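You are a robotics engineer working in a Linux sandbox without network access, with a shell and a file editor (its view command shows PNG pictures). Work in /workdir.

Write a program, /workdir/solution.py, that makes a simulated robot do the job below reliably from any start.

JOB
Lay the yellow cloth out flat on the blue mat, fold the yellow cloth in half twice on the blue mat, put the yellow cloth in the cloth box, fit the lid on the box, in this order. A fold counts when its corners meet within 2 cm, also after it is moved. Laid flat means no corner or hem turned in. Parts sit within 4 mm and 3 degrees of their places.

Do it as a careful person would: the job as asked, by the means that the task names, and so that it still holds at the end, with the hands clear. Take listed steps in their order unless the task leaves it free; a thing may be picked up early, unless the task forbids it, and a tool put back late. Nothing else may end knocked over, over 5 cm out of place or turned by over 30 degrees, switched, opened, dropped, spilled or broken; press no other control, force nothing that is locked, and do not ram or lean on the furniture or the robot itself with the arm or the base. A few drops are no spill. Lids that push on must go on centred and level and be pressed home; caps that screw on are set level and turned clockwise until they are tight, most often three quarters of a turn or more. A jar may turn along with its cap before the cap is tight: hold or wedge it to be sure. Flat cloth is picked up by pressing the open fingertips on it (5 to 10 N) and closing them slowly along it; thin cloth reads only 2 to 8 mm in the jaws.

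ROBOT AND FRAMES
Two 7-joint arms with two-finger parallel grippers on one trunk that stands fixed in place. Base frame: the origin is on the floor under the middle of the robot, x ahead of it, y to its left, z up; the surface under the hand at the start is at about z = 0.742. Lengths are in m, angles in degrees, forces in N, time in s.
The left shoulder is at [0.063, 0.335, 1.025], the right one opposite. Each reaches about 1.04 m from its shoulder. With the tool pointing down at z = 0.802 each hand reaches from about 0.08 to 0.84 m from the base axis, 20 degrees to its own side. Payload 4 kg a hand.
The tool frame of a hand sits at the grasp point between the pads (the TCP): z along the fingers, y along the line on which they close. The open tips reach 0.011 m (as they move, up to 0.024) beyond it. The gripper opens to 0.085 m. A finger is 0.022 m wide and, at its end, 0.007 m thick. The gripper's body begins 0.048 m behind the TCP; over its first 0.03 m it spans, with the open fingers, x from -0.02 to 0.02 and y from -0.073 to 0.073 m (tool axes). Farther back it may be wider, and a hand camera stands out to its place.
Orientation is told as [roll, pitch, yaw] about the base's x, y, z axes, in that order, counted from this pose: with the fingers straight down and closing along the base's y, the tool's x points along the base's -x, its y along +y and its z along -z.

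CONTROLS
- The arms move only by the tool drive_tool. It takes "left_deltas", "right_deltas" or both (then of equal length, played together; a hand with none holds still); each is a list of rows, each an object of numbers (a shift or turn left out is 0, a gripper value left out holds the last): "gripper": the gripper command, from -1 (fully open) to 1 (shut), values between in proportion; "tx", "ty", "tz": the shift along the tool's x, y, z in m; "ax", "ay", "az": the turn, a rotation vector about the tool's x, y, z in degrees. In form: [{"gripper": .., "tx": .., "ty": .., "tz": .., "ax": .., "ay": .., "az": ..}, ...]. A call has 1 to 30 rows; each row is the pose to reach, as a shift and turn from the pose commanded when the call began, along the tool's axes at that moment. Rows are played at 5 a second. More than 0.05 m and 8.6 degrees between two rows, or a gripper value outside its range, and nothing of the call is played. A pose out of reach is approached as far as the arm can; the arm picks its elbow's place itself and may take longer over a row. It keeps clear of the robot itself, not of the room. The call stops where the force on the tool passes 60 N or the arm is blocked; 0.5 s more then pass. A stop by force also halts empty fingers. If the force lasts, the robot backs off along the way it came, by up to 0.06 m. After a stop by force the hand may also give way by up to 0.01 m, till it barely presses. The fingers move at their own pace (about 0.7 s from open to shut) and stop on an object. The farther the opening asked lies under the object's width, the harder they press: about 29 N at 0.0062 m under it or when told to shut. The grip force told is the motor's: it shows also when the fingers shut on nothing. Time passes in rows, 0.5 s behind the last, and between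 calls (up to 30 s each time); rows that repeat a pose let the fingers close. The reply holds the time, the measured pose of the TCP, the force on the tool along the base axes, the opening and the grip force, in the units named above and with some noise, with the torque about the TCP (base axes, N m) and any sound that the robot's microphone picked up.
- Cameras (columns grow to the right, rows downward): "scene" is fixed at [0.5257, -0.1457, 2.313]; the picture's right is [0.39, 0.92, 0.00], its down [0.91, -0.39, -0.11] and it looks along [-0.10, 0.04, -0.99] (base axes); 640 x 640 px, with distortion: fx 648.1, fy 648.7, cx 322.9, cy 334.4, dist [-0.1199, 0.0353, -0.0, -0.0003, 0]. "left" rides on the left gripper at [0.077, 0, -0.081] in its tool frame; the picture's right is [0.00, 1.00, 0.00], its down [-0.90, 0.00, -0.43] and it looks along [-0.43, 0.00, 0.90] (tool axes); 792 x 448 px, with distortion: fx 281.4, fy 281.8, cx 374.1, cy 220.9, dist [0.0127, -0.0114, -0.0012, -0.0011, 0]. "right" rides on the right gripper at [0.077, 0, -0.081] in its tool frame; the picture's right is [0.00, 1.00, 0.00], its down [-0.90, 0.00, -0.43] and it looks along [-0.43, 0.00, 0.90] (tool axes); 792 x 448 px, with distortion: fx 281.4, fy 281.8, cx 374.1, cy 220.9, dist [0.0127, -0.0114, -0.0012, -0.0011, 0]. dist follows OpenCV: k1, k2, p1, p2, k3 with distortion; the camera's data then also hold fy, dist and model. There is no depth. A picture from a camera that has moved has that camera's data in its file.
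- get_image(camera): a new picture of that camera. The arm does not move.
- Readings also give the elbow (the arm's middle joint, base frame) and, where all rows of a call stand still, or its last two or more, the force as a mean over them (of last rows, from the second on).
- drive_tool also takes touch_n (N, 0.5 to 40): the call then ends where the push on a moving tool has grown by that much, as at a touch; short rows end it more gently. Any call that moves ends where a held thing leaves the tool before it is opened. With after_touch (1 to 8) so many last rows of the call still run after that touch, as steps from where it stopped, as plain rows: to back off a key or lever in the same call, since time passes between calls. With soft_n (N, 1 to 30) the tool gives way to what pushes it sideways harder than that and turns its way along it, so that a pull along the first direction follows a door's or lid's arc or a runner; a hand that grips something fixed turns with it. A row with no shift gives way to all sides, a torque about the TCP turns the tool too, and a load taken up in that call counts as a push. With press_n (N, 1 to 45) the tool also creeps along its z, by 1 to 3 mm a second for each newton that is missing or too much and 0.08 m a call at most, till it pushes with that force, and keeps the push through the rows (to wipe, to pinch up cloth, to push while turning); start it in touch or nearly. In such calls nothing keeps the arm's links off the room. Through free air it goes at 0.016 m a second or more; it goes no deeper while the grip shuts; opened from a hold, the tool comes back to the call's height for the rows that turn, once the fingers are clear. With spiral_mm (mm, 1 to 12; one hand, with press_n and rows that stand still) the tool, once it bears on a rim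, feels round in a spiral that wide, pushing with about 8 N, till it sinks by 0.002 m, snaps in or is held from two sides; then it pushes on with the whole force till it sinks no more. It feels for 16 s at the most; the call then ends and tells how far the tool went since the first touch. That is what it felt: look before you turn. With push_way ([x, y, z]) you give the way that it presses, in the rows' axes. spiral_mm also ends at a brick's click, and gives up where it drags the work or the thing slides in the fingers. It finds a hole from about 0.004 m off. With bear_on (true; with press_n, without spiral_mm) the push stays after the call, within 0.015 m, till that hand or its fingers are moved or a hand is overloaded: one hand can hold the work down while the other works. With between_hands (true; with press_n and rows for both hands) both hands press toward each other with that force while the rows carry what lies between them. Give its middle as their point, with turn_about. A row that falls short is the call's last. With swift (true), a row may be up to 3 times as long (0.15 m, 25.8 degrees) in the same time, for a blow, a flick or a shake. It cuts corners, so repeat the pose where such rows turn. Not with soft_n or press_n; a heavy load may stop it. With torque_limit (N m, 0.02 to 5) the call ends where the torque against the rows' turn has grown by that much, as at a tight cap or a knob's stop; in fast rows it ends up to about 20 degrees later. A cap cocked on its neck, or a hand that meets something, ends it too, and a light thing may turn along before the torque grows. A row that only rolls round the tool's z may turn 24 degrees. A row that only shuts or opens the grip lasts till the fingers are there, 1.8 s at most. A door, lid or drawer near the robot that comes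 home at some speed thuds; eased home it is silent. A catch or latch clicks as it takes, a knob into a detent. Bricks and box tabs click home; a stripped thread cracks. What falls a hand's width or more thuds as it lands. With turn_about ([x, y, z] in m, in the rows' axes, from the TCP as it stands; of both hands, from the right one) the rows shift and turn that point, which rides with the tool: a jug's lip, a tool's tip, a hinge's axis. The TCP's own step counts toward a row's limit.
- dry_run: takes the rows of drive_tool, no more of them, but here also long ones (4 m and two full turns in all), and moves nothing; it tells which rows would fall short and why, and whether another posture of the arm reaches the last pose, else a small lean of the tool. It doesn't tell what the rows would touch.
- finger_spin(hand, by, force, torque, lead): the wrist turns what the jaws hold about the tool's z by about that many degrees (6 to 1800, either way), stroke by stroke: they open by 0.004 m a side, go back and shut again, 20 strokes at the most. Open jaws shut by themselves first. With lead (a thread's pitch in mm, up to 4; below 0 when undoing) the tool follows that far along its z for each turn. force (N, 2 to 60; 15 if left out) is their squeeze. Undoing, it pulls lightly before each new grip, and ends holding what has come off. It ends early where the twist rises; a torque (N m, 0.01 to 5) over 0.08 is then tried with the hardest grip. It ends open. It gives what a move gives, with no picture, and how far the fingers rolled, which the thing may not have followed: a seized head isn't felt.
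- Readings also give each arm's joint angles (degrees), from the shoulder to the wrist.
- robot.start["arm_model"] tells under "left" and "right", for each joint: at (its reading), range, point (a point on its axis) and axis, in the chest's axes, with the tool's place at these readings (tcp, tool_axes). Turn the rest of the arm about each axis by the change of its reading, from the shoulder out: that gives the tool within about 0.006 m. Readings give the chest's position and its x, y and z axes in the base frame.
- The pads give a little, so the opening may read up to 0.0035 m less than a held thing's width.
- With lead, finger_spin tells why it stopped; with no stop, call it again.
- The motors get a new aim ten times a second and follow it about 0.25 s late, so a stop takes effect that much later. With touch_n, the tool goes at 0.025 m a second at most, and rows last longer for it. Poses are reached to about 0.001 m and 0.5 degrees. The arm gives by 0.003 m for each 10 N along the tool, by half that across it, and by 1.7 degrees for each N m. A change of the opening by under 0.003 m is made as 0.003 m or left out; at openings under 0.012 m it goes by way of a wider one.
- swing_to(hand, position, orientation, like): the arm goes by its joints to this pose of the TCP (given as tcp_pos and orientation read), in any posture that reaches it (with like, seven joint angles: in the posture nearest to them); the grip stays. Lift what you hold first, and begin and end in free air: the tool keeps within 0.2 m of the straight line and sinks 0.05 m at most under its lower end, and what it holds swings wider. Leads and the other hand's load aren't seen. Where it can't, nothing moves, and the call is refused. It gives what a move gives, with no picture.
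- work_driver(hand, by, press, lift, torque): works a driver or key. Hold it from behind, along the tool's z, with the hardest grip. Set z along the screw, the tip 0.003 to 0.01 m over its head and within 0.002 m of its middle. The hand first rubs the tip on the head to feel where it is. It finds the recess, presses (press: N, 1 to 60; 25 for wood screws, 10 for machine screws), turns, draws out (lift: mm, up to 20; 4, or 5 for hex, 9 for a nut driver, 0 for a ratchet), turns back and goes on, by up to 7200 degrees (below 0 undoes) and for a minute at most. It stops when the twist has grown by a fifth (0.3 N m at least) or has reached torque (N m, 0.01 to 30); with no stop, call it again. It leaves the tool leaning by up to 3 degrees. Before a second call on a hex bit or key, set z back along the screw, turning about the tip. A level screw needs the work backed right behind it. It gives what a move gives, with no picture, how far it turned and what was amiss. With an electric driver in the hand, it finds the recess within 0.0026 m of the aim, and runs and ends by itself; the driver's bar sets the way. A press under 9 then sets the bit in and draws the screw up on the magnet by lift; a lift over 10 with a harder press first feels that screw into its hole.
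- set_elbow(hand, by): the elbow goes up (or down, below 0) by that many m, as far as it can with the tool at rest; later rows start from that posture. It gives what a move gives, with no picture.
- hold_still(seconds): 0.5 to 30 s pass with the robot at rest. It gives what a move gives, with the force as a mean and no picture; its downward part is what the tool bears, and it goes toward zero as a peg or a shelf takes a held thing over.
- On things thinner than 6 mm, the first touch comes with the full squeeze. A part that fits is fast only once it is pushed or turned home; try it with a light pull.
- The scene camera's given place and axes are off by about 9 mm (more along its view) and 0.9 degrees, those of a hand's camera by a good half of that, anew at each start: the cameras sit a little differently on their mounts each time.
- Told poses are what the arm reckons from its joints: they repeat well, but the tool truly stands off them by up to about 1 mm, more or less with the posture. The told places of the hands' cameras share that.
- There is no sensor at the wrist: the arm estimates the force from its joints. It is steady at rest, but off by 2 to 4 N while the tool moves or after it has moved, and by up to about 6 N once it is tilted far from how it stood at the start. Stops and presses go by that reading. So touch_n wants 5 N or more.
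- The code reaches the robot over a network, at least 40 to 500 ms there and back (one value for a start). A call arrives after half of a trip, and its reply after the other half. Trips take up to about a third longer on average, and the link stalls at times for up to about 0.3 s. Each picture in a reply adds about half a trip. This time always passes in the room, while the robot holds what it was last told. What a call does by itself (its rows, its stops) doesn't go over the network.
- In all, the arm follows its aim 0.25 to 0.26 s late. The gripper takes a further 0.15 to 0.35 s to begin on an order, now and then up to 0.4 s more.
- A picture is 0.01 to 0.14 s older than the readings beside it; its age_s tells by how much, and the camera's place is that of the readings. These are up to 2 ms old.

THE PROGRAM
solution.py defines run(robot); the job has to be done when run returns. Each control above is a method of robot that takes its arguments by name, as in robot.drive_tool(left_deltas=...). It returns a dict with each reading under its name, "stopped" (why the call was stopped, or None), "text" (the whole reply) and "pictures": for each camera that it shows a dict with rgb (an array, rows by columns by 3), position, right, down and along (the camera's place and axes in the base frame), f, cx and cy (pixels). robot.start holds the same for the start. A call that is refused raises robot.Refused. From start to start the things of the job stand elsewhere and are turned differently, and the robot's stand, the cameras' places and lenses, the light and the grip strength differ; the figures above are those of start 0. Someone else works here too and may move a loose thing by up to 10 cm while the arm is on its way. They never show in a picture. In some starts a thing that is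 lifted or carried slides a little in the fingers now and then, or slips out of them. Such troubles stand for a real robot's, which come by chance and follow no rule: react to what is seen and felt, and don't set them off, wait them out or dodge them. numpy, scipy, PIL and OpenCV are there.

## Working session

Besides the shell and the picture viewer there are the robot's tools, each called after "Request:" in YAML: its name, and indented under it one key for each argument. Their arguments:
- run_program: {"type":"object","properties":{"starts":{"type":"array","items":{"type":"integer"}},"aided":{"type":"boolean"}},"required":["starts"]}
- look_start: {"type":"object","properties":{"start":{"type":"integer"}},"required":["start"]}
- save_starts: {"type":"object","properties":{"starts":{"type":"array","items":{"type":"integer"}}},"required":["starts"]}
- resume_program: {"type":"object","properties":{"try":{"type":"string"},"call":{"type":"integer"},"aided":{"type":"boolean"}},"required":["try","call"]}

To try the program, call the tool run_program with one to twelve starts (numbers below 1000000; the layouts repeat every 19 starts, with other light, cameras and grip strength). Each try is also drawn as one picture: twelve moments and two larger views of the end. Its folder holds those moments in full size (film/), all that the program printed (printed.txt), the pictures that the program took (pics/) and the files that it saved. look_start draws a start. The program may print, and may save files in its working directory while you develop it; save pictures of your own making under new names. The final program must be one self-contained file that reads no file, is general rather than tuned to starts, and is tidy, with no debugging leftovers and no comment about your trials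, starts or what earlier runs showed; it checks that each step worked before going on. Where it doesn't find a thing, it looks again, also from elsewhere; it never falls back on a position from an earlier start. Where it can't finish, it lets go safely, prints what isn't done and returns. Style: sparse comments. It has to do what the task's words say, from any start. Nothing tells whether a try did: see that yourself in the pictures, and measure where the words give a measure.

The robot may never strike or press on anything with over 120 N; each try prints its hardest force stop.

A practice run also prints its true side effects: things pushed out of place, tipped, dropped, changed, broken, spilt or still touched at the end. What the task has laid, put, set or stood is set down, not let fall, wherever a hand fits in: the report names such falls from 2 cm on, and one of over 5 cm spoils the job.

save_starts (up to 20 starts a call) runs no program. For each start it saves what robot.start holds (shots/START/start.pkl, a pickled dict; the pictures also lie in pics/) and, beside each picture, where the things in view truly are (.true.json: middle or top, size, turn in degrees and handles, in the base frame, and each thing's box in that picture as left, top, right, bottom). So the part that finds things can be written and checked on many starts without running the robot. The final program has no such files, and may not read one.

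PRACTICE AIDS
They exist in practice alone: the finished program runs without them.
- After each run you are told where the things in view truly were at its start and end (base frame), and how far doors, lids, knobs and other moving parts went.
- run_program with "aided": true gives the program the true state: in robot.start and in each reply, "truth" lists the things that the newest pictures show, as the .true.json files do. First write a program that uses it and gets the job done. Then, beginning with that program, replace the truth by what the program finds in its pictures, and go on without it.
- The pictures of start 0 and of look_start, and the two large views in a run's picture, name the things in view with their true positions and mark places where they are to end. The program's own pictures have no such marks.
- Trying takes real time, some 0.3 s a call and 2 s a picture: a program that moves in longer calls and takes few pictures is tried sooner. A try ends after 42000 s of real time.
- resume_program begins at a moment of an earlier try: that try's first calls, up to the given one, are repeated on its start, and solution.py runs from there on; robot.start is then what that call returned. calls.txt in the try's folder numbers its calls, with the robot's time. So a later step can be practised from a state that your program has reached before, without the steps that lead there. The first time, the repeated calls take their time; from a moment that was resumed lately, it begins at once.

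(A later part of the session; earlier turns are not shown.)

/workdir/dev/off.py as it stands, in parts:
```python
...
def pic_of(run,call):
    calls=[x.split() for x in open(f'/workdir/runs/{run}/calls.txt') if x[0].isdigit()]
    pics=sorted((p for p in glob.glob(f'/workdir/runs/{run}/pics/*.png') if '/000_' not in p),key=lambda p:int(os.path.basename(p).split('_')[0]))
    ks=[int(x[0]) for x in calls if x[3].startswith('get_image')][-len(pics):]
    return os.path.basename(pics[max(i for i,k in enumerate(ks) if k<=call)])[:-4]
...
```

```bash
cd /workdir && cat src/b_shape.py src/c_job.py src/d_cloth.py
```

```text
SQUARE, HEM = 0.68, 0.6


def is_yellow(rgb):
    return yellowness(rgb) > 0.08


def hem_shadows(view, start, end, inward, z):
    """For each centimetre along an edge of the cloth: how far inward of this line the edge lies,
    a row of depths inward of the edge, and how much of a hem's thin shadow shows at each."""
    offsets, count = np.arange(-0.02, 0.06, 0.0005), round(norm(end - start) / 0.01)
    places = np.linspace(start, end, 10 * count)[:, None] + offsets[:, None] * inward
    rgb = view.sample(at_height(places, z))[0].reshape(count, 10, -1, 3).mean(1)
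    yellow = rgb[..., 0] - rgb[..., 2]
    edges = offsets[np.argmax(yellow > 0.6 * np.percentile(yellow, 75, axis=1, keepdims=True), 1)]
    depths, red = offsets - edges[:, None], rgb[..., 0] / (np.median(rgb[:, -40:, :1], 1) + 1)
    return edges, depths, cv2.morphologyEx(red, cv2.MORPH_BLACKHAT, np.ones((1, 9))) * (depths > 0.0015)


def hem_length(view, middle, inward):
    """How far apart the tips of the outermost hem are."""
    local = np.mgrid[-0.02:0.03:0.0005, -0.21:0.21:0.0005].T
    places = middle + local @ np.array([inward, across(inward)])
    cloth = local[is_yellow(view.sample(at_height(places, 0.001))[0]) & (places[..., 0] > TABLE_EDGE + 0.005)]
    return sum(side * cloth[np.argmax(cloth @ [-2.5, side]), 1] for side in (1, -1))


class Corner:
    """A tip of the outline: its place, the way into the cloth, and how square it is."""

    def __init__(self, xy, inward, score):
        self.xy, self.inward, self.score = xy, inward, score


class Shape:
    """The cloth's outline on the mat."""

    def __init__(self, views, z=0.002):
        self.views = views
        self.grid = Grid((TABLE_EDGE - 0.004, -0.56), (0.28, 0.52), 0.002)
        share = self.grid.share(views, is_yellow, z)
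        mask = cv2.morphologyEx((np.nan_to_num(share) > 0.99).astype(np.uint8), cv2.MORPH_CLOSE, np.ones((3, 3)))
        contours = cv2.findContours(mask, cv2.RETR_EXTERNAL, cv2.CHAIN_APPROX_NONE)[0]
        contour = max(contours, key=cv2.contourArea, default=None)
        if contour is None or cv2.contourArea(contour) * self.grid.cell ** 2 < 0.002:
            raise Trouble("the cloth is not in sight")
        self.mask = cv2.drawContours(np.zeros_like(mask), [contour], 0, 1, -1).astype(np.float32)
        self.outline = self.grid.place(contour[:, 0, ::-1])
        self.cover = self.mask.sum() * self.grid.cell ** 2 / CLOTH ** 2
        self.centre = self.grid.xy[self.mask > 0].mean(0)
        self.loose = np.maximum(self.mask, np.nan_to_num(share, nan=1) > 0).astype(np.float32)

    def sample(self, layer, points):
        cells = ((points - self.grid.low) / self.grid.cell)[..., ::-1].astype(np.float32)
        return cv2.remap(layer, cells.reshape(len(cells), -1, 2), None, cv2.INTER_LINEAR).reshape(cells.shape[:-1])

    def corners(self, radius=0.06):
        """The tips of the outline, the squarest first."""
        angles = np.arange(0, 360, 4)
        fan = heading(angles).T[:, None] * np.linspace(0.012, radius, 8)[:, None]
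        cover, loose = (self.sample(m, self.outline[:, None, None] + fan).mean(-1) for m in (self.mask, self.loose))
        off = abs(wrap(angles[:, None] - angles, 360))
        wedge, flanks = off < 45, (off > 45) & (off < 90)
        score = cover @ (wedge / wedge.sum(0)) - loose @ ((off > 45) / flanks.sum(0))
        best = score.max(1) * (self.outline[:, 0] > TABLE_EDGE + 0.007)
        found = []
        for i in np.argsort(-best):
            if best[i] > 0.2 and all(norm(self.outline[i] - c.xy) > 0.05 for c in found):
                found.append(Corner(self.outline[i], unit(cover[i] @ heading(angles).T), float(best[i])))
        return found

    def hem_near(self, xy):
        """The point of the outline nearest to xy."""
        point = self.outline[np.argmin(norm(self.outline - xy))]
        around = heading(np.arange(0, 360, 10)).T
        return Corner(point, unit(self.sample(self.mask, point + 0.02 * around[None])[0] @ around), 0.0)

    def hem_ends(self, corner):
        """Where the two hems beside a corner cease to run straight, as if there were corners."""
        loop = np.roll(self.outline, -np.argmin(norm(self.outline - corner.xy)), 0)
        for path in (loop, loop[::-1]):
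            for k in range(20, len(path)):
                way = unit(path[k] - corner.xy)
                if abs((path[:k] - corner.xy) @ across(way)).max() > 0.014 or unit(path[k] - path[k - 12]) @ way < 0.85:
                    break
            yield Corner(path[k - 8], unit(across(way) * np.sign(corner.inward @ across(way)) - way), HEM)

    def square_corner(self, corner):
        """Where the two hems beside a square corner meet; None if they are not about there."""
        hems = np.array([heading(bearing(corner.inward) + turn) for turn in (-45, 45)])
        xy = corner.xy
        for span in (0.035, 0.012):
            local = (self.outline - xy) @ hems.T
            beside = [local[(abs(local[:, k]) < span) & (abs(local[:, 1 - k] - span - 0.02) < 0.02), k] for k in (0, 1)]
            if min(map(len, beside)) < 8:
                return None
            xy = xy + np.array([np.median(b) - self.grid.cell / 2 for b in beside]) @ hems
        return Corner(xy, corner.inward, corner.score)

    def rectangle(self):
        """The rectangle that the outline follows best, its yaw within 45 degrees of zero."""
        yaw = wrap(cv2.minAreaRect(np.float32(self.outline * 1000))[2], 90)
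        axes = np.array([heading(yaw), heading(yaw + 90)])
        low, high = np.percentile(self.outline @ axes.T, [6, 94], axis=0)
        return Slab((low + high) / 2 @ axes, yaw, high - low + self.grid.cell, 0, 0)

    def misfit(self, slab):
        """How far the outline and the rim of the slab are apart at worst."""
        corners = slab.corners()
        gaps = norm(np.linspace(corners, np.roll(corners, 1, 0), 100).reshape(-1, 1, 2) - self.outline)
        return max(gaps.min(0).max(), gaps.min(1).max())

    def dog_ears(self):
        """The corners of a rectangular outline whose tips are turned in."""
        slab = self.rectangle()
        corners = [self.square_corner(c) or c for c in (Corner(xy, unit(slab.centre - xy), 1.0) for xy in slab.corners())]
        return [c for c in corners if ((self.outline - c.xy) @ c.inward).min() > 0.0077]

    def about_folded(self, times, misfit):
        """Whether the outline is about that of the cloth lying flat and folded so many times."""
        slab = self.rectangle()
        off = slab.size - CLOTH / np.array([(1, 1), (2, 1), (2, 2)][times])
        return abs(off).max() < 0.0105 and self.misfit(slab) < misfit and self.cover * 2 ** times > 0.955 and not self.overhangs()

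    def folded(self, times):
        return self.about_folded(times, 0.014 + 0.004 * times) if times else self.about_folded(0, 0.014) and not self.dog_ears()

    def overhangs(self):
        return self.outline[:, 0].min() < TABLE_EDGE + 0.002


# ---------------------------------------------------------------- the job

LID_PARK = np.array([-0.08, 0.43])
KNOB_HEIGHT, KNOB_GRIP = 0.038, 0.017
FROM_HEM, PINCH, RELIEF, STRIP = 0.016, 0.041, 0.004, 0.0085
FAR_HEM = 0.135
STEPS = ("laying the cloth flat", "the first fold", "the second fold", "putting the cloth in the box", "fitting the lid")

# How the hands lay a fold down: ahead and z. They drag it till its lowest layer has no slack.
FIRST_LAY = ((-0.16, 0.168), (-0.11, 0.152), (-0.03, 0.084), (0.02, 0.035), (0.065, 0.012))
SECOND_LAY = ((-0.165, 0.168), (-0.08, 0.149), (-0.005, 0.1), (0.045, 0.055), (0.078, 0.024), (0.11, 0.012))

# A pinch at a corner. inset: from the corner to the fingers. carry: the yaw at which the cloth leads to the other hand.
Hold = namedtuple("Hold", "yaw tilt inset carry cost")


class Job:
    def __init__(self, robot):
        self.robot, self.frame = robot, Frame()
        self.arms = Arms(robot, self.frame)
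        self.mounts = {camera: np.zeros(6) for camera in ("scene",) + HANDS}
        self.lid = self.box = None
        self.lid_sag = 0.0
        self.held = {}
        self.done = 0

    def look(self, camera):
        picture = self.robot.get_image(camera=camera)["pictures"][camera]
        return View(picture, self.frame, self.mounts[camera], camera if camera in HANDS else None)

    def bearing_from_shoulder(self, hand, xy):
        return bearing(xy - self.frame.from_base(self.arms.shoulder[hand])[:2])

    def easy_yaw(self, hand, xy, spare=25):
        """A yaw near zero that the wrist takes over xy."""
        side = SIDE[hand]
        return side * max(0.0, side * self.bearing_from_shoulder(hand, xy) + spare)

    def move(self, step=0.045, **paths):
        self.arms.move(paths, step)

    def rise(self, hand, z=0.11):
        return spot(z=max(z, self.arms.at[hand][2]))

    def travel(self, goals, z=0.09):
        """Take hands through free air to new places, one after the other where they would come close."""
        arms = self.arms
        start = {h: np.where(np.arange(7) == 2, max(z, at[2]), at) for h, at in arms.at.items()}
        end = {h: np.where(np.isnan(goals[h]), start[h], goals[h]) if h in goals else start[h] for h in HANDS}
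        plans = [[start, end]] + [[start, {**start, h: end[h]}, end] for h in HANDS]
        plan = max(plans, key=lambda stages: min(0.03, *(arms.clearance({h: a[h] + u * (b[h] - a[h]) for h in HANDS})
                                                         for a, b in zip(stages, stages[1:]) for u in np.linspace(0.1, 0.9, 9))))
        self.move(**{h: [stage[h] for stage in plan] for h in goals})

    def viewpoint(self, hand, xy, z=0.3):
        return spot(xy, z, self.easy_yaw(hand, np.array(xy), 10), OPEN, (0, 0))

    def park(self, hand):
        self.travel({hand: self.viewpoint(hand, (-0.1, 0.43 * SIDE[hand]))})

    def stand_clear(self):
        for hand in HANDS:
            with suppress(Trouble):
                self.park(hand)

    # ------------------------------------------------------------ getting ready

    def get_ready(self):
        arms = self.arms
        with suppress(Trouble):
            self.move(**{h: spot(self.frame.from_base(arms.shoulder[h] + [0.32, -0.02 * SIDE[h], 0]), 0.31, grip=OPEN) for h in HANDS})
        for hand in HANDS:
            arms.swing_home(hand)
        views = [self.look(h) for h in HANDS]
        self.find_mat(views)
        self.find_box_and_lid()
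        views += self.calibrate()
        self.refine_mat(views)

    def find_mat(self, views):
        mat = locate_mat(views) or locate_mat(views + [self.look("scene")])
        if mat is None:
            raise Trouble("the mat is not in sight")
        self.frame.shift(mat.centre, mat.yaw)
        self.refine_mat(views)

    def refine_mat(self, views):
        mat = Slab((0, 0), 0, MAT, 0, 0)
        if fit_slabs([(mat, views, blueness, 0.08)])[0] > 0.4:
            self.frame.shift(mat.centre, mat.yaw)
            for slab in filter(None, (self.lid, self.box)):
                slab.centre, slab.yaw = (slab.centre - mat.centre) @ turn_z(mat.yaw)[:2, :2], slab.yaw - mat.yaw
        self.arms.adopt()
        dbg("mat", self.frame.origin, bearing(self.frame.axes[:, 0]), _T.get("blue mat"))  #DBG

    def find_box_and_lid(self):
        self.move(**{h: spot((-0.06, 0.3 * SIDE[h]), 0.33, self.easy_yaw(h, np.array([-0.06, 0.3 * SIDE[h]])), OPEN, (0, 0)) for h in HANDS})
        views = [self.look(h) for h in HANDS]
        self.lid = locate_lid(views)
        self.box = self.lid and locate_box(views, self.lid)
        if not self.box:
            raise Trouble("the box or its lid is not in sight")

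    def calibrate(self):
        """Measure how the hand cameras sit, on the lid and on the box."""
        slabs = {"left": self.lid, "right": self.box}
        views = {h: [] for h in HANDS}
        for turn, z, aside in ((175, 0.27, 0), (100, 0.22, 0), (25, 0.27, 0.1), (25, 0.27, -0.1)):
            self.move(**{h: spot(s.centre + [0, aside], z, self.easy_yaw(h, s.centre, turn)) for h, s in slabs.items()})
            for h in HANDS:
                views[h].append(self.look(h))
        for h, slab in slabs.items():
            fit_slabs([(slab, views[h], whiteness, 0.15)], [self.mounts[h]])
            dbg("calib", h, self.mounts[h], slab.centre, slab.yaw, slab.size)  #DBG
        dbg_truth(self.frame, "box lid"); dbg_truth(self.frame, "cloth box"); dbg_state(self)  #DBG
        return views["left"] + views["right"]

    # ------------------------------------------------------------ handling cloth

    @property
    def middle(self):
        """The y at which the cloth is laid: halfway between box and lid."""
        return (self.box.corners()[:, 1].max() + LID_PARK[1] - LID / 2) / 2

    def survey(self):
        for x, apart in ((-0.09, 0.15), (-0.09, 0.18), (-0.05, 0.34)):
            places = {h: self.viewpoint(h, (x, self.middle + apart * SIDE[h]), 0.33) for h in HANDS}
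            with suppress(Trouble):
                self.travel(places)
                for hand in filter(self.arms.awkward, HANDS):
                    with suppress(self.robot.Refused):
                        dbg("SWING", hand)  #DBG
                        self.arms.swing_home(hand)
                        self.travel({hand: places[hand]})
                shape = Shape([self.look(h) for h in HANDS]); dbg_shape(self, shape, "survey"); return shape  #DBG
                return Shape([self.look(h) for h in HANDS])
            self.stand_clear()
        raise Trouble("the cloth is not in sight")

    def survey_with(self, hand):
        views = []
        for y in (0.22, 0.04):
            self.travel({hand: self.viewpoint(hand, (-0.11, self.middle + SIDE[hand] * y), 0.33)})
            views.append(self.look(hand))
        shape = Shape(views[::-1]); dbg_shape(self, shape, "survey1"); return shape  #DBG
        return Shape(views)

    def holds(self, hand, corner, partner=None):
        """The pinches that close about along one of the corner's hems, the handiest first.

        partner: where the other hand holds the cloth."""
        side, inward = SIDE[hand], bearing(corner.inward)
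        toward = self.bearing_from_shoulder(hand, corner.xy + 0.04 * corner.inward)
        swing = wrap(-90 * side - (inward if partner is None else bearing(partner - corner.xy)), 360)
        options = []
        for quarter, skew in product(range(4), range(-40, 41, 10)):
            turn = (side * (inward + 45 + 90 * quarter + skew - toward) + 3) % 360 - 3
            yaw, along = toward + side * turn, 45 if quarter % 2 else -45
            inset = 0.048 * heading(inward + along) + 0.026 * heading(inward - along) if corner.score >= HEM else 0.03 * corner.inward
            xy = corner.xy + inset
            tilt = self.arms.level_tilt(hand, xy, yaw, 28) if turn < 280 and self.box.distance(xy) > 0.035 else None
            if tilt is None:
                continue
            camera = np.array([[0.1, 0.025, -0.11], [0.1, -0.025, -0.11]]) @ (self.arms.leaning(tilt) @ turn_z(yaw) @ DOWN).T
            carry = side * (yaw + swing) if partner is not None else 50 + wrap(side * (yaw + swing) - 50, 360)
            twist = abs(carry - np.clip(carry, 0, 100))
            if xy[0] + camera[:, 0].max() < SIGN_X and twist < 100:
                cost = 2 * abs(skew) + norm(tilt) + twist + 0.6 * abs(carry - (90 if partner is not None else 45))
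                options.append(Hold(yaw, tilt, inset, side * carry, cost))
        return sorted(options, key=lambda hold: hold.cost)

    def two_holds(self, corners):
        """The handiest pinches, by hand, that leave each other room; None if there are none."""
        pairs = product(*(self.holds(h, corners[h], corners[OTHER[h]].xy)[:14] for h in HANDS))
        for pair in sorted(pairs, key=lambda pair: pair[0].cost + pair[1].cost):
            holds = dict(zip(HANDS, pair))
            if self.arms.clearance({h: self.over(corners[h], holds[h]) for h in HANDS}) > 0.005:
                return holds
        return None

    @staticmethod
    def over(corner, hold, z=0.09, grip=OPEN):
        return spot(corner.xy + hold.inset, z, hold.yaw, grip, hold.tilt)

    def touch(self, hands):
        self.move(0.02, **{h: spot(z=min(0.014, self.arms.at[h][2])) for h in hands})
        for hand in hands:
            if not self.arms.move({hand: spot(z=-0.018)}, 0.004, touch_n=6):
                raise Trouble("the fingers did not meet the mat")

    def slide_fingers(self, widths, press, still=0, inward=None):
        """Open or shut the fingers slowly while their tips press on the cloth.

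        still: the way to a finger that stays in place.
        inward: by hand, the way in which the eased tips move further over the pleat before they shut."""
        paths = {}
        for h, width in widths.items():
            at = self.arms.at[h]
            first, last = max(at[6], 0.015), max(width, 0.015)
            steps = [0] * int(at[6] == 0) + list(np.linspace(first, last, 1 + round(abs(last - first) / 0.005)))
            path = [spot(at[:2] + still * (at[6] - w) / 2, grip=w,
                         z=at[2] - press + finger_shortfall(at[6]) - finger_shortfall(w) + 0.0003 * (k % 2)) for k, w in enumerate(steps)]
            if inward:
                path += [spot(z=path[-1][2] + RELIEF), spot(at[:2] + 0.003 * inward[h])]
            paths[h] = path + [spot(), spot(grip=width)]
        self.move(**paths)

    def pinch_here(self, hands, press, still=0, inward=None):
        """Press the open fingertips on the cloth, shut them and lift a little. Returns the hands that got nothing."""
        arms = self.arms
        self.touch(hands)
        self.held.update({h: arms.at[h][3] for h in hands})
        with suppress(Slipped):
            self.slide_fingers(dict.fromkeys(hands, 0), press, still, inward)
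        dbg("SHUT", *[f"{h[0]}:{arms.width(h) * 1000:.1f}/{arms.squeeze(h):.0f}" for h in hands])  #DBG
        lift = [spot(z=0.015, grip=0), spot()]
        paths = {h: lift for h in hands}
        anew = {h: [spot(z=arms.at[h][2] + 0.001), spot(grip=0.014), spot(), spot(grip=0), spot(), *lift] for h in hands}
        for _ in range(3):
            with suppress(Slipped):
                self.move(0.01, **paths)
            dbg("GRIP", _, *[f"{h[0]}:{arms.width(h) * 1000:.1f}/{arms.squeeze(h):.0f}" for h in paths])  #DBG
            paths = {h: anew[h] for h in hands if arms.width(h) > 0.0007 and (arms.squeeze(h) < 8 or arms.width(h) > 0.006)}
            if not paths:
                break
        empty = [h for h in hands if arms.width(h) < 0.0007]
        if empty: dbg("MISS", empty)  #DBG
        for h in empty:
            del self.held[h]
        return empty

    def corner_under(self, hand, corner):
        """The corner as it is seen from close by."""
        near = Shape([self.look(hand)])
        seen = (corner.score > SQUARE and near.square_corner(corner)
                or min(near.corners(0.04) + [near.hem_near(corner.xy)], key=lambda c: norm(c.xy - corner.xy) - 0.02 * (c.score > 0)))
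        dbg_map("close", self, near.views, [seen.xy, corner.xy], [near.outline]); dbg("close", hand, corner.xy, seen.xy, round(seen.score, 2))  #DBG
        if norm(seen.xy - corner.xy) > 0.025 or seen.inward @ corner.inward < (0.5 if seen.score else 0):
            raise Trouble("the cloth is no longer where it was seen")
        return Corner(seen.xy, corner.inward, corner.score)

    def pinch(self, corners, holds):
        """Pinch up the top layer at these corners."""
        for attempt in range(3):
            self.travel({h: self.over(c, holds[h]) for h, c in corners.items()})
            corners = {h: self.corner_under(h, c) for h, c in corners.items()}
            self.move(0.03, **{h: self.over(c, holds[h], 0.05, PINCH + 0.004 * attempt) for h, c in corners.items()})
            empty = self.pinch_here(corners, 0.0025 + 0.0007 * attempt)
            self.held.update({h: holds[h].carry for h in corners if h not in empty})
            if not empty:
                return
            corners = {h: Corner(corners[h].xy, corners[h].inward, 0.5) for h in empty}
        raise Trouble("the cloth could not be pinched")

    def check_holds(self):
        for hand in self.held:
            if self.arms.width(hand) < 0.0004:
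                raise Trouble(f"the {hand} hand has lost the cloth")

    def release(self, width):
        """Set the pinched cloth down and draw the pleat out with the opening fingers."""
        hands = list(self.held)
        self.touch(hands)
        self.slide_fingers(dict.fromkeys(hands, width), 0.0018)
        self.held = {}
        self.move(0.02, **{h: spot(z=0.06) for h in hands})

    def unhand(self, hands):
        self.held = {h: yaw for h, yaw in self.held.items() if h not in hands}
        self.move(0.025, **{h: [spot(grip=max(0.055, self.arms.at[h][6])), spot(), self.rise(h, 0.08)] for h in hands})

    def holding(self, hand, x, aside, z, lean=0):
        """A waypoint on the hand's own side at which the held cloth leads toward the other hand."""
        side, xy = SIDE[hand], np.array([x, self.middle + SIDE[hand] * aside])
        return spot(xy, z, side * np.clip(side * self.held[hand], side * self.easy_yaw(hand, xy, 0), 100), None, (0, side * lean))

    def pair(self, x, z, gap):
        return {h: self.holding(h, x, gap / 2, z, np.clip(300 * (0.27 - gap), 0, 25)) for h in HANDS}

    def move_pair(self, waypoints, step=0.03, **options):
        self.arms.move({h: [w[h] for w in waypoints] for h in HANDS}, step, **options)
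        self.check_holds()

    def gap(self):
        return norm(self.arms.tip("left") - self.arms.tip("right"))

    def trail(self, hand):
        """Hang the cloth from one hand and draw it out along the mat."""
        path = ((-0.02, -0.06, max(0.3, self.arms.at[hand][2])), (0.07, -0.19, 0.45), (0.06, -0.17, 0.44),
                (-0.04, 0.0, 0.29), (-0.135, 0.16, 0.11), (-0.17, 0.22, 0.025), (-0.17, 0.22, 0.015))
        self.move(0.03, **{hand: [self.rise(hand)] + [self.holding(hand, *point) for point in path]})
        self.check_holds()

    def let_go(self):
        """Bring whatever cloth the hands still hold down on the mat, and open them."""
        arms = self.arms
        for most in (2, 1, 1):
            with suppress(Trouble):
                held = [h for h in self.held if 0.0003 < arms.width(h) < 0.02][:most]
                self.held = {h: self.held[h] for h in held}
                for h in set(HANDS) - set(held):
                    self.open_hand(h, 0.055)
                    self.move(**{h: self.rise(h, 0.07)})
                astray = any(arms.at[h][2] > 0.06 or arms.at[h][0] < TABLE_EDGE + 0.045 for h in held)
                if astray and len(held) == 1:
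                    self.park(OTHER[held[0]])
                    self.trail(held[0])
                elif astray:
                    shift = [-0.05, self.middle] - np.mean([arms.at[h][:2] for h in held], 0)
                    self.move(0.025, **{h: [spot(arms.at[h][:2] + shift), spot(z=0.04)] for h in held})
                break
        for _ in range(3):
            with suppress(Trouble):
                return self.unhand(HANDS)
```

```bash
cd /workdir && cat src/e_spread.py src/g_lid.py src/z_run.py; cat dev/x49.py; cat dev/g2.sh; cat dev/sv.sh
```

```text
    # ------------------------------------------------------------ laying the cloth flat

    def lay(self):
        """Lift the cloth, draw it taut and drag it down over the mat.

        What comes down as a whole sheet is drawn on till the held hem is past the table's edge, where its pleat can drop out."""
        way, least = unit(self.arms.at["left"][:2] - self.arms.at["right"][:2]), min(0.17, self.gap())

        def aloft(gap):
            return {h: spot([-0.03, self.middle] + SIDE[h] * way * gap / 2, 0.37) for h in HANDS}

        self.move_pair([{h: self.rise(h, 0.1) for h in HANDS}, aloft(max(least, self.gap() - 0.01))])
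        if way[1] < 0.9:
            self.move_pair([aloft(0.34)], 0.004, touch_n=5)
        self.move_pair([self.pair(0.06, 0.37, np.clip(self.gap() - 0.01, least, 0.27))])
        self.move_pair([self.pair(0.06, 0.37, 0.42)], 0.004, touch_n=5)
        gap = self.gap() - 0.005
        dbg("gap", gap, self.held); _A[0] = 0; snap(self, "taut")  #DBG
        self.move_pair([self.pair(x, z, gap) for x, z in [(0.14, 0.37)] * 4 + [(0.135, 0.31), (-0.1, 0.13)]], 0.025)
        whole = gap > 0.24 and self.covers((0.065, self.middle - 0.14), (0.105, self.middle + 0.14))
        self.move_pair([self.pair(TABLE_EDGE + (-0.035 if whole else 0.05), 0.025, gap)], 0.025)
        self.unhand(HANDS)

    def covers(self, low, high):
        share = Grid(low, high, 0.004).share([self.look(h) for h in HANDS], is_yellow)
        dbg("WHOLE", "%.2f %.2f" % (np.nanmean(share), np.isfinite(share).mean())); dbg_truth(self.frame)  #DBG
        return np.nansum(share) > 0.8 * max(np.isfinite(share).sum(), share.size / 3)

    @staticmethod
    def side_tips(shape, held):
        """Places on the sides of the drawn-out cloth, first those that stick out most."""
        distance = norm(shape.outline - held)
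        aside = across(unit(shape.outline[np.argmax(distance)] - held))
        flank = sorted(shape.outline[abs(distance - 0.26) < 0.03], key=lambda xy: xy @ aside)
        tips = [c for c in shape.corners() if 0.19 < norm(c.xy - held) < 0.35] + [shape.hem_near(xy) for xy in flank[:1] + flank[-1:]]
        return sorted(tips, key=lambda c: -abs((c.xy - held) @ aside) - 0.15 * c.score)

    def open_out(self, shape):
        """Draw the cloth out by one corner, then lay it from that corner and one of its sides."""
        options = [(c, hold) for c in shape.corners() for hold in self.holds("left", c)[:1]]
        if not options:
            return self.fetch(shape)
        corner, hold = max(options, key=lambda option: option[0].score + 2 * norm(option[0].xy - shape.centre))
        self.park("right")
        self.pinch({"left": corner}, {"left": hold})
        self.trail("left")
        self.move(left=spot(tilt=(0, 22)))
        left = self.arms.at["left"]
        for corner in self.side_tips(self.survey_with("right"), left[:2]):
            for hold in self.holds("right", corner, left[:2])[:6]:
                if self.arms.clearance({"left": left, "right": self.over(corner, hold)}) > 0:
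                    dbg("pick", corner.xy, corner.score, hold)  #DBG
                    self.pinch({"right": corner}, {"right": hold})
                    return self.lay()
        self.unhand(["left"])

    def fetch(self, shape):
        """Pinch the cloth where it is easiest to reach, also in the box, and bring it to the middle of the mat."""
        room = np.minimum(cv2.distanceTransform(shape.mask.astype(np.uint8), cv2.DIST_L2, 3) * shape.grid.cell, 0.035)
        ease = np.minimum(room, abs(self.box.distance(shape.grid.xy)) - 0.015) - 0.02 * norm(shape.grid.xy - [-0.08, self.middle])
        xy = shape.grid.xy[np.unravel_index(np.argmax(ease), ease.shape)]
        hand = "left" if xy[1] > self.middle else "right"
        self.park(OTHER[hand])
        self.travel({hand: spot(xy, 0.1, self.easy_yaw(hand, xy, 60), 0.05, (0, 0))}, 0.1)
        self.arms.move({hand: spot(z=-0.018)}, 0.004, touch_n=6)
        self.held[hand] = self.arms.at[hand][3]
        self.slide_fingers({hand: 0}, 0.003)
        self.move(0.03, **{hand: spot(z=0.36)})
        self.trail(hand)
        self.unhand([hand])

    def hem_to_lift(self, shape):
        """The ends of the best stretch of hem that begins at a square corner, and their holds; None if none shows."""
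        corners = [c for c in shape.corners() if c.score > (HEM if shape.cover > 0.45 else SQUARE)]
        pairs = list(permutations(corners, 2))
        pairs += [pair for c in corners if c.score > SQUARE for end in shape.hem_ends(c) for pair in permutations((c, end))]
        options = []
        for left, right in pairs:
            length, along = norm(left.xy - right.xy), unit(left.xy - right.xy)
            inner = across(along) * np.sign((shape.centre - left.xy) @ across(along))
            if 0.21 < length < 0.37 and along[1] > -0.3 and min(left.inward @ unit(inner - along), right.inward @ unit(inner + along)) > 0.88:
                ends = {"left": left, "right": right}
                if holds := self.two_holds(ends):
                    merit = 2 * length + sum(c.score + c.xy[0] - holds[h].cost / 600 for h, c in ends.items()) / 2
                    options.append((merit, ends, holds))
        return max(options, key=lambda option: option[0])[1:] if options else None

    @staticmethod
    def far_corners(shape):
        """The two far corners by hand, if the cloth lies in its full width and hangs over the table's edge."""
        slab = shape.rectangle()
        if shape.overhangs() and slab.size[0] > 0.22 and 0.32 < slab.size[1] < 0.39 and shape.cover * CLOTH ** 2 > 0.9 * slab.size.prod():
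            ways = {h: heading(slab.yaw + 45 * SIDE[h]) for h in HANDS}
            return {h: Corner(shape.outline[np.argmax(shape.outline @ way)], -way, 0.0) for h, way in ways.items()}
        return None

    @staticmethod
    def slack_diagonal(shape):
        """Where four square corners show, the two that lie across the shorter diagonal, by hand; else None."""
        corners = sorted([c for c in shape.corners()[:4] if c.score > 0.72], key=lambda c: bearing(c.xy - shape.centre))
        if len(corners) < 4 or shape.cover < 0.8:
            return None
        ends = min((corners[::2], corners[1::2]), key=lambda ends: norm(ends[0].xy - ends[1].xy))
        if 0.012 < CLOTH * 2 ** 0.5 - norm(ends[0].xy - ends[1].xy) < 0.09:
            return dict(zip(HANDS, sorted(ends, key=lambda c: -c.xy[1])))
        return None

    def drag(self, corners, shifts):
        """Press the shut fingertips on two corners and move them through these shifts."""
        places = {h: c.xy + 0.026 * c.inward for h, c in corners.items()}
        self.travel({h: spot(xy, 0.06, self.easy_yaw(h, xy, 10), 0, (0, 0)) for h, xy in places.items()})
        self.touch(HANDS)
        self.move(0.01, **{h: [spot(z=self.arms.at[h][2] - 0.0012)] + [spot(xy + shift) for shift in shifts[h]] + [spot()] for h, xy in places.items()})
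        self.move(0.02, **{h: spot(z=0.06) for h in HANDS})

    def stretch(self, corners):
        span = corners["left"].xy - corners["right"].xy
        self.drag(corners, {h: [SIDE[h] * unit(span) * (CLOTH * 2 ** 0.5 - norm(span)) / 2] for h in HANDS})

    def draw_in(self, corners):
        """Draw the far hem taut and on, till the whole cloth is on the mat."""
        span = corners["left"].xy - corners["right"].xy
        width = min(norm(span) + 0.025, CLOTH + 0.002)
        self.drag(corners, {h: [SIDE[h] * unit(span) * (width - norm(span)) / 2, [FAR_HEM, self.middle + SIDE[h] * width / 2] - c.xy]
                            for h, c in corners.items()})

    def brush(self, corner):
        """Sweep a turned-in tip outward, with the shut fingers just clear of the cloth, and press it flat."""
        hand = "left" if corner.xy[1] > self.middle else "right"
        start, end = (corner.xy + depth * corner.inward for depth in (0.07, 0.012))
        self.travel({hand: spot(start, 0.06, self.easy_yaw(hand, start, 10), 0, (0, 0))})
        self.touch([hand])
        self.move(0.008, **{hand: [spot(z=self.arms.at[hand][2] + 0.0015), spot(end)]})
        tr(self, "swept")  #DBG
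        self.touch([hand])
        self.move(0.02, **{hand: spot(z=0.06)})
        tr(self, "pressed")  #DBG

    def spread(self, shape):
        """Work on the cloth till it lies flat."""
        lays = stretches = 0
        for _ in range(24):
            far, diagonal = self.far_corners(shape), self.slack_diagonal(shape)
            try:
                if self.box.distance(shape.centre) < 0.03:
                    self.fetch(shape)
                elif far and stretches < 2:
                    dbg("STEP draw")  #DBG
                    stretches += 1
                    self.draw_in(far)
                elif shape.about_folded(0, 0.03) and shape.dog_ears() and stretches < 3:
                    dbg("STEP brush")  #DBG
                    stretches += 1
                    self.brush(min(shape.dog_ears(), key=lambda c: c.xy[0]))
                elif diagonal and stretches < 3:
                    dbg("STEP stretch")  #DBG
                    stretches += 1
                    self.stretch(diagonal)
                elif lays < (6 if shape.cover > 0.6 else 3) and (hem := self.hem_to_lift(shape)):
                    dbg("STEP", "hem" if min(c.score for c in hem[0].values()) == HEM else "edge", "%.0f" % (100 * norm(hem[0]["left"].xy - hem[0]["right"].xy))); dbg([c.xy for c in hem[0].values()], hem[1])  #DBG
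                    lays, stretches = lays + 1, 0
                    self.pinch(*hem)
                    self.lay()
                else:
                    dbg("STEP open")  #DBG
                    lays = stretches = 0
                    self.open_out(shape)
            except Trouble:
                dbg("TROUBLE", _sys.exc_info()[1])  #DBG
                self.let_go()
            shape = self.survey()
            if shape.folded(0):
                return shape
        raise Trouble("the cloth does not lie flat")

    # ------------------------------------------------------------ box and lid

    def look_down(self, hand, xy):
        self.travel({hand: self.viewpoint(hand, xy, 0.27)}, 0.11)
        return self.look(hand)

    def measure_box(self):
        for aside in ((0, 0), (0.05, 0.05), (-0.03, -0.06)):
            view = self.look_down("right", self.box.centre + aside)
            box = locate_box([view], self.lid)
            if box and fit_slabs([(box, [view], whiteness, 0.15)])[0] > 0.6:
                self.box = box
                dbg("measure box", box.centre, box.yaw, box.size); dbg_truth(self.frame, "cloth box")  #DBG
                return
        raise Trouble("the box is not in sight")

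    def find_knob(self, hand):
        """Look for the lid's knob from above; it may be on the mat or on the box."""
        for xy in (self.lid.centre, np.array([-0.05, 0.3 * SIDE[hand]]), np.array([-0.05, self.middle])):
            knob = locate_knob(self.look_down(hand, xy))
            if knob is not None:
                self.lid.centre = knob
                dbg("find knob", knob); dbg_truth(self.frame, "box lid"); dbg_state(self)  #DBG
                return
        raise Trouble("the lid is not in sight")

    def knob_under(self, hand, top):
        """Where the knob is, seen from just above it."""
        grid = Grid(self.lid.centre - 0.11, self.lid.centre + 0.11, 0.001)
        view = self.look(hand)
        green = np.nan_to_num(grid.share([view], is_green, top)).astype(np.float32)
        alone = (cv2.filter2D(green, -1, disc(55, 40)) < 0.1) & (norm(grid.xy - self.lid.centre) < 0.06)
        fits = cv2.filter2D(green, -1, disc(16)) * alone
        if fits.max() < 0.8:
            raise Trouble("the lid is no longer where it was seen")
        places = grid.xy[fits > fits.max() - 0.03]
        return places[np.argmax(norm(places - view.pose()[0][:2]))]

    def take_lid(self, hand):
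        """Grip the knob and lift the lid a little."""
        arms, xy = self.arms, self.lid.centre
        toward = self.bearing_from_shoulder(hand, xy)
        yaws = [toward + SIDE[hand] * turn for turn in (75, 180)]
        stances = [(yaw, tilt) for yaw, tilt in ((yaw, arms.level_tilt(hand, xy, yaw)) for yaw in yaws) if tilt is not None]
        if not stances:
            raise Trouble("the lid is out of reach")
        yaw, tilt = min(stances, key=lambda stance: round(norm(stance[1]) / 8))
        top = KNOB_HEIGHT
        if self.box.distance(xy) < 0.7 * LID:
            self.travel({hand: spot(xy, 0.1, yaw, 0, tilt)}, 0.11)
            arms.move({hand: spot(z=top - 0.005)}, 0.005, touch_n=5)
            top = max(top, arms.tip(hand)[2])
        self.travel({hand: spot(xy, top + 0.05, yaw, OPEN, tilt)}, 0.11)
        for height in (0.02, 0.005):
            self.move(**{hand: spot(xy, top + height)})
            before, xy = xy, self.knob_under(hand, top)
            dbg("knob", xy, top)  #DBG
        if norm(xy - before) > 0.006:
            raise Trouble("the lid is no longer where it was seen")
        if arms.move({hand: [spot(xy), spot(z=top - KNOB_HEIGHT + KNOB_GRIP)]}, 0.005, touch_n=8):
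            raise Trouble("the fingers met the knob")
        self.move(**{hand: spot(grip=0)})
        self.move(0.01, **{hand: spot(z=arms.at[hand][2] + 0.012)})
        self.check_knob(hand)

    def check_knob(self, hand):
        self.lid.centre = self.arms.at[hand][:2].copy()
        if not 0.027 < self.arms.width(hand) < 0.036:
            raise Trouble("the knob is not in the fingers")

    def lid_waypoint(self, hand, xy, yaw):
        """Where the hand has to go so that the lid, as it now sits in the fingers, has this place and yaw."""
        view, at = self.look(hand), self.arms.at[hand]
        eye, z = view.pose()[0], at[2] - KNOB_GRIP + LID_HEIGHT
        grid = Grid(at[:2] - 0.25, at[:2] + 0.25, 0.004)
        lid = Slab(*best_rectangle(grid, grid.share([view], is_pale, z), (LID, LID), range(-45, 45, 2), norm(grid.xy - at[:2]) < 0.005)[:2], LID, z, z)
        quality = fit_slabs([(lid, [view], whiteness, 0.15)])[0]
        slid = eye + (at_height(lid.centre, z) - eye) * LID / lid.size[0] - at_height(at[:2], z)
        slid *= quality > 0.6 and 0.005 < norm(slid) < 0.03
        self.lid_sag = -slid[2]
        dbg("held", lid.centre, lid.yaw, lid.size[0], quality, slid); dbg_truth(self.frame, "box lid")  #DBG
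        turn = wrap(yaw - lid.yaw, 90)
        return spot(xy - slid[:2], yaw=at[3] + turn, tilt=turn_z(turn)[:2, :2] @ at[4:6])

    def open_hand(self, hand, width=OPEN):
        """Open the hand; if it holds the lid, lower that first till it rests."""
        arms = self.arms
        if arms.at[hand][6] == 0 and arms.width(hand) > 0.02:
            arms.move({hand: spot(z=KNOB_GRIP - 0.004)}, 0.004, touch_n=6)
        self.move(**{hand: spot(grip=max(width, arms.at[hand][6]))})

    def carry_lid(self, xy):
        """Bring the lid to xy on the mat, square to the box."""
        for _ in range(5):
            hand = "left" if max(xy[1], self.lid.centre[1]) > self.middle + 0.1 else "right"
            with suppress(Trouble):
                self.park(OTHER[hand])
                self.take_lid(hand)
                self.move(0.025, **{hand: self.lid_waypoint(hand, xy, self.box.yaw)})
                self.check_knob(hand)
            self.open_hand(hand)
            self.find_knob(hand)
            if norm(self.lid.centre - xy) < 0.025:
                return
        raise Trouble("the lid could not be moved")

    def seat_lid(self):
        """Set the held lid into the box's mouth and press it home."""
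        arms, box = self.arms, self.box
        above = KNOB_GRIP + BOX_HEIGHT + 0.014
        self.move(0.02, right=self.lid_waypoint("right", box.centre + unit(self.lid.centre - box.centre) * 0.3, box.yaw))
        self.move(0.02, right=[spot(z=above + self.lid_sag), spot(box.centre)])
        for twist in (0, 0, 1, -1):
            self.check_knob("right")
            self.move(0.005, right=self.lid_waypoint("right", box.centre, box.yaw + twist))
            home = KNOB_GRIP + BOX_HEIGHT - LID_PLUG + self.lid_sag
            arms.move({"right": spot(z=home - 0.008)}, 0.003, touch_n=6)
            if arms.tip("right")[2] > home + 0.0028:
                arms.feel_round("right")
            dbg("seat", arms.tip("right"), home)  #DBG
            if arms.tip("right")[2] < home + 0.0028:
                arms.move({"right": spot(z=home - 0.012)}, 0.002, touch_n=15)
                return
            self.move(0.005, right=spot(z=above + self.lid_sag))
        self.move(0.005, right=self.lid_waypoint("right", box.centre, box.yaw))

    def lid_sits(self):
        """Press on two opposite corners of the lid and feel whether both are down on the rim."""
        heights = []
        for corner in self.box.corners()[::2]:
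            xy = self.box.centre + 0.75 * (corner - self.box.centre)
            self.travel({"right": spot(xy, 0.1, self.easy_yaw("right", xy), 0, (0, 0))}, 0.1)
            self.move(right=spot(z=0.068))
            self.arms.move({"right": spot(z=0.035)}, 0.002, touch_n=6)
            heights.append(self.arms.tip("right")[2] - (BOX_HEIGHT + LID_HEIGHT - LID_PLUG))
        dbg("heights", np.array(heights))  #DBG
        return -0.006 < min(heights) and max(heights) < 0.0008

    def fit_lid(self):
        for _ in range(3):
            self.carry_lid(np.array([-0.07, self.middle]))
            with suppress(Trouble):
                self.park("left")
                self.measure_box()
                self.take_lid("right")
                self.seat_lid()
            self.open_hand("right")
            self.find_knob("right")
            if norm(self.lid.centre - self.box.centre) < 0.025 and self.lid_sits():
                return
        raise Trouble("the lid does not sit on the box")

    # ------------------------------------------------------------ all steps in order

    def pack_cloth(self):
        """Go on from whatever state the cloth is seen in, till it lies folded in the box."""
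        expected = ()
        for _ in range(24):
            shape = self.survey()
            folds = next(filter(shape.folded, expected), 0)
            if not shape.folded(folds) or folds == 2 and not self.layers_meet(shape.rectangle()):
                self.done = folds = 0
                shape = self.spread(shape)
            self.done, expected = folds + 1, (folds + 1,) if folds < 2 else ()
            dbg("STEP", STEPS[self.done])  #DBG
            try:
                (self.fold_once, self.fold_again, self.stow)[folds](shape.rectangle())
            except Misfolded:
                dbg("TROUBLE", _sys.exc_info()[1])  #DBG
                expected = ()
            except Trouble:
                dbg("TROUBLE", _sys.exc_info()[1])  #DBG
                expected += (folds,)
                self.let_go()
            if folds == 2 and self.cloth_in_box():
                self.done = 4
                return
        raise Trouble("the cloth does not stay folded")

    def work(self):
        self.get_ready()
        self.carry_lid(LID_PARK)
        self.pack_cloth()
        self.fit_lid()
        self.done = 5


def run(robot):
    robot = DbgRobot(robot)  #DBG
    job = Job(robot)
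    try:
        job.work()
    except (Trouble, robot.Refused) as trouble:
        print(f"Not done: {', '.join(STEPS[job.done:])} ({trouble}).")
    except Exception:  #DBG
        dbg(_tb.format_exc()); print(_tb.format_exc()[-60:]); return  #DBG
    job.let_go()
    job.stand_clear()
    job.look("right"); dbg("END", job.done); dbg_truth(job.frame, "box lid"); dbg_truth(job.frame, "cloth box")  #DBG

def run(robot):
    job = self = dbg_resume(robot); arms = job.arms; _LIMIT[0] = _N[0] + 60
    try:
        arms.at["right"][3] = -180 + wrap(arms.at["right"][3] + 180, 360); arms.at["left"][3] = wrap(arms.at["left"][3], 360)
        yaw = arms.at["right"][3] + 180; body = heading(yaw + 90); _A[0] = 0
        xy = Shape([self.look("right")]).hem_near(arms.at["right"][:2] - 0.03 * body).xy; tr(self, "first")
        self.move(0.03, right=spot(xy - 0.0015 * body, 0.03, grip=0.0385, tilt=-3.3 * body))
        self.move(0.004, right=[spot(z=0.001), spot(), spot(xy + 0.0085 * body), spot()])
        self.pinch_here(["right"], 0.003, body); snap(self, "g1")
        for _ in range(2):
            if not (SECOND and arms.width("right") < THIN): break
            at = arms.at["right"][:2]
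            with suppress(Slipped):
                self.move(0.005, right=[spot(z=0.004), spot(), spot(at + (SECOND / 2 - 0.001) * body, grip=SECOND), spot(), spot()])
            self.move(0.005, right=spot(at + (SECOND / 2 - 0.001) * body, 0.004, grip=SECOND)); snap(self, "open")
            self.pinch_here(["right"], 0.003, body); snap(self, "g2")
        box, body = self.box, heading(self.box.yaw + 90)
        for step, path in PATHS:
            self.move(step, right=[spot(z=max(arms.at["right"][2], 0.035 * (path[0][0] > 0.18)))] + [spot(box.centre + way * body, z, box.yaw - 180, None, (0, 0)) for way, z in path])
            snap(self, "drawn")
        if PATHS: self.release(0.03); snap(self, "rel")
    except Exception:
        dbg(_tb.format_exc()); print(_tb.format_exc()[-60:])
cd /workdir; (cat dev/x49.py; echo "SECOND, THIN, PATHS = $2") > /tmp/x.py; python3 build.py /tmp/x.py --resume=$1
cd /workdir; date; cat runs/$1_*/log.txt | grep -E "^--|GRIP|SHUT|OK|STAGG|Error|Trouble" | cut -c1-150; python3 - $1 <<'F'
import cv2,glob,numpy as np,sys
ims=[]
for f in sorted(glob.glob(f'/workdir/runs/{sys.argv[1]}_*/r*.jpg')):
    i=cv2.imread(f)[40:400,160:600].copy(); cv2.putText(i,f.split('/')[-1],(5,20),0,0.7,(0,0,255),2); ims.append(i)
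for f in glob.glob(f'/workdir/runs/{sys.argv[1]}_*/m*boxed.jpg'): ims.append(cv2.imread(f)[80:440,110:550])
while len(ims)%4: ims.append(ims[0]*0)
cv2.imwrite('/tmp/a.png',np.vstack([np.hstack(ims[i:i+4]) for i in range(0,len(ims),4)]))
F
```

```bash
cd /workdir && cat dev/cv.py dev/off.py; ls runs/098_start89 | tr '\n' ' '; grep -E "^--|STAGGER|STEP|GRIP|boxed|TRUE cloth" runs/098_start89/log.txt | tail -22 | cut -c1-200; ls runs/098_start89/pics | tail -50 | tr '\n' ' '
```

```text
import sys; sys.path.insert(0,'/workdir/dev')
from off import *
P=lambda l:np.array([[int(x) for x in m.split()] for m in re.findall(r'\((-?\d+ -?\d+ -?\d+)\)',l)])
ims=[]
for a in sys.argv[2:]:
    s,n=a.split(':'); run=f'{sys.argv[1]}_start{s}'; v=view_at(run,int(n)); sh=Shape([v],0.006)
    g=Grid(sh.centre-0.12,sh.centre+0.1199,0.0005); rgb,_=v.sample(at_height(g.xy,0.006))
    im=np.ascontiguousarray(rgb[...,::-1].astype(np.uint8))
    m=re.search(rf'^-- {n} top (.*)',open(f'/workdir/runs/{run}/log.txt').read(),re.M)
    if m and sh.centre[1]<-0.2:
        for p in P(m[1])/1000:
            q=v.land(v.sight(p),0.006); cv2.circle(im,tuple(int(x) for x in ((q-g.low)/g.cell)[::-1]),2,(0,0,255),-1)
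    cv2.putText(im,a,(5,470),0,0.7,(0,0,255),2); ims.append(im)
while len(ims)%4: ims.append(ims[0]*0)
cv2.imwrite('/tmp/a.png',np.vstack([np.hstack(ims[i:i+4]) for i in range(0,len(ims),4)]))
# offline helpers: load the sources, a run's state and its pictures
import glob,json,re,sys,types,os
src=''.join(open(f).read() for f in sorted(glob.glob('/workdir/src/[a-z]_*.py')))
src='\n'.join(l for l in src.split('\n') if '#DBG' not in l)
exec(compile(src,'src','exec'))
def state(run,call=10**9):
    S=json.load(open(f'/workdir/runs/{run}/state.json')); k=max([int(c) for c in S if int(c)<=call] or [min(map(int,S))]); s=S[str(k)]
    fr=Frame(); fr.origin,fr.axes=np.array(s['origin']),np.array(s['axes']); return fr,s
def view(run,name):
    fr,s=state(run); cam=name.split('_')[1]
    p=json.load(open(f'/workdir/runs/{run}/pics/{name}.json')); p['rgb']=cv2.imread(f'/workdir/runs/{run}/pics/{name}.png')[...,::-1]
    return View(p,fr,np.array(s['mounts'][cam]),cam if cam!='scene' else None)
def pic_of(run,call):
    calls=[x.split() for x in open(f'/workdir/runs/{run}/calls.txt') if x[0].isdigit()]
    pics=sorted((p for p in glob.glob(f'/workdir/runs/{run}/pics/*.png') if '/000_' not in p),key=lambda p:int(os.path.basename(p).split('_')[0]))
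    ks=[int(x[0]) for x in calls if x[3].startswith('get_image')][-len(pics):]
    return os.path.basename(pics[max(i for i,k in enumerate(ks) if k<=call)])[:-4]
def view_at(run,call): return view(run,pic_of(run,call))
calls.txt film film.png log.txt m038_survey.jpg m041_close.jpg m053_survey1.jpg m055_close.jpg m071_survey.jpg m073_close.jpg m074_close.jpg m092_survey.jpg m094_close.jpg m095_close.jpg m113_survey.jpg m122_survey.jpg m124_edge.jpg m125_edge.jpg m139_survey.jpg m175_edge.jpg m176_edge.jpg m190_survey.jpg m213_boxed.jpg pics printed.txt r065_taut_r.jpg r086_taut_r.jpg r105_taut_r.jpg r132_pinch_r.jpg r183_pinch_r.jpg r204_gather_r.jpg solution.py state.json GRIP 0 l:1.6/32 r:1.6/32
-- 183 pinch (-95 -100 1) (-89 -99 2) (-87 225 3) (-91 223 3) top 34 gaps [5, 6]
-- 184 up (-95 56 20) (-84 56 23) (-83 67 24) (-86 66 24) top 202 gaps [14, 17]
-- 185 hang (-95 212 25) (-83 213 28) (-84 223 29) (-88 224 29) top 207 gaps [13, 15]
-- 186 down (-74 112 1) (-77 100 1) (-69 111 5) (-71 110 4) top 31 gaps [12, 13]
  TRUE cloth [[-0.113, 0.069, 0.001], [-0.111, 0.057, 0.001], [-0.109, 0.071, 0.005], [-0.11, 0.069, 0.004]] open 0.26 top 0.018 gaps [2, 4, 5, 11, 12, 13]
-- 193 top (-74 110 1) (-77 98 1) (-70 109 5) (-72 108 4) top 18 gaps [12, 13]
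STAGGER [0.0, 0.0] [1.0, 1.0]
STEP putting the cloth in the box
  TRUE cloth box [-0.0479, -0.346, 0.022] yaw 0.1 tilt 0
GRIP 0 r:2.9/32
-- 204 gather (-74 110 1) (-77 98 1) (-69 109 5) (-72 108 4) top 31 gaps [3, 4, 6, 11, 12, 14]
-- 205 drawn (-104 53 1) (-111 43 1) (-100 50 4) (-103 50 4) top 51 gaps [11, 13]
-- 206 drawn (-227 -186 5) (-229 -192 5) (-250 -242 10) (-225 -188 9) top 36 gaps [59, 60]
-- 210 released (-222 -180 5) (-224 -188 5) (-247 -234 10) (-219 -181 9) top 32 gaps [59, 59]
  TRUE cloth box [-0.0479, -0.346, 0.022] yaw 0.1 tilt 0
[213] boxed cover 0.252 rect 0.183x0.181 yaw -3 misfit 0.012 corners [([-0.138, -0.43], 41, 0.9), ([0.029, -0.442], 122, 0.86), ([-0.126, -0.256], -48, 0.85), ([0.048, -0.27], -142, 0.76)]
  TRUE cloth [[-0.128, -0.256, 0.005], [-0.126, -0.263, 0.005], [-0.128, -0.315, 0.01], [-0.125, -0.255, 0.009]] open 0.25 top 0.032 gaps [5, 8, 9, 51, 59, 59]
-- 216 top (-128 -256 5) (-126 -263 5) (-128 -315 10) (-125 -255 9) top 32 gaps [59, 59]
STAGGER [0.0, 2.0] [2.0, 2.0]
  TRUE cloth box [-0.0479, -0.346, 0.022] yaw 0.1 tilt 0
  TRUE cloth box [-0.0479, -0.346, 0.022] yaw 0.1 tilt 0
200_right.json 200_right.png 206_right.json 206_right.png 208_right.json 208_right.png 209_left.json 209_left.png 217_right.json 217_right.png 224_left.json 224_left.png 225_right.json 225_right.png 228_right.json 228_right.png 230_right.json 230_right.png 233_right.json 233_right.png 240_right.json 240_right.png 249_right.json 249_right.png 250_right.json 250_right.png 253_right.json 253_right.png 257_left.json 257_left.png 260_left.json 260_left.png 264_left.json 264_left.png 269_left.json 269_left.png 272_right.json 272_right.png 276_right.json 276_right.png 278_right.json 278_right.png 282_right.json 282_right.png 285_right.json 285_right.png 292_right.json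 292_right.png 307_right.json 307_right.png 
```

```bash
cd /workdir && grep -E "^-- [0-9]+ top|boxed" runs/098_start86/log.txt | cut -c1-120; python3 - <<'F'
import sys; sys.path.insert(0,'dev')
from off import *
ims=[]
for run,n in (('098_start89',213),('098_start89',216),('098_start86',182),('098_start86',185)):
    ims.append(cv2.imread(f'runs/{run}/pics/{pic_of(run,n)}.png'))
cv2.imwrite('/tmp/a.png',np.vstack([np.hstack(ims[:2]),np.hstack(ims[2:])]))
F
```

```text
-- 162 top (-81 99 6) (-82 91 1) (-90 102 2) (-91 101 4) top 25 gaps [13, 13]
[182] boxed cover 0.273 rect 0.183x0.195 yaw -2 misfit 0.017 corners [([0.05, -0.244], -143, 0.8), ([-0.12, -0.424], 58,
-- 185 top (-128 -306 11) (-125 -248 5) (-126 -229 6) (-127 -230 10) top 35 gaps [76, 77]
```

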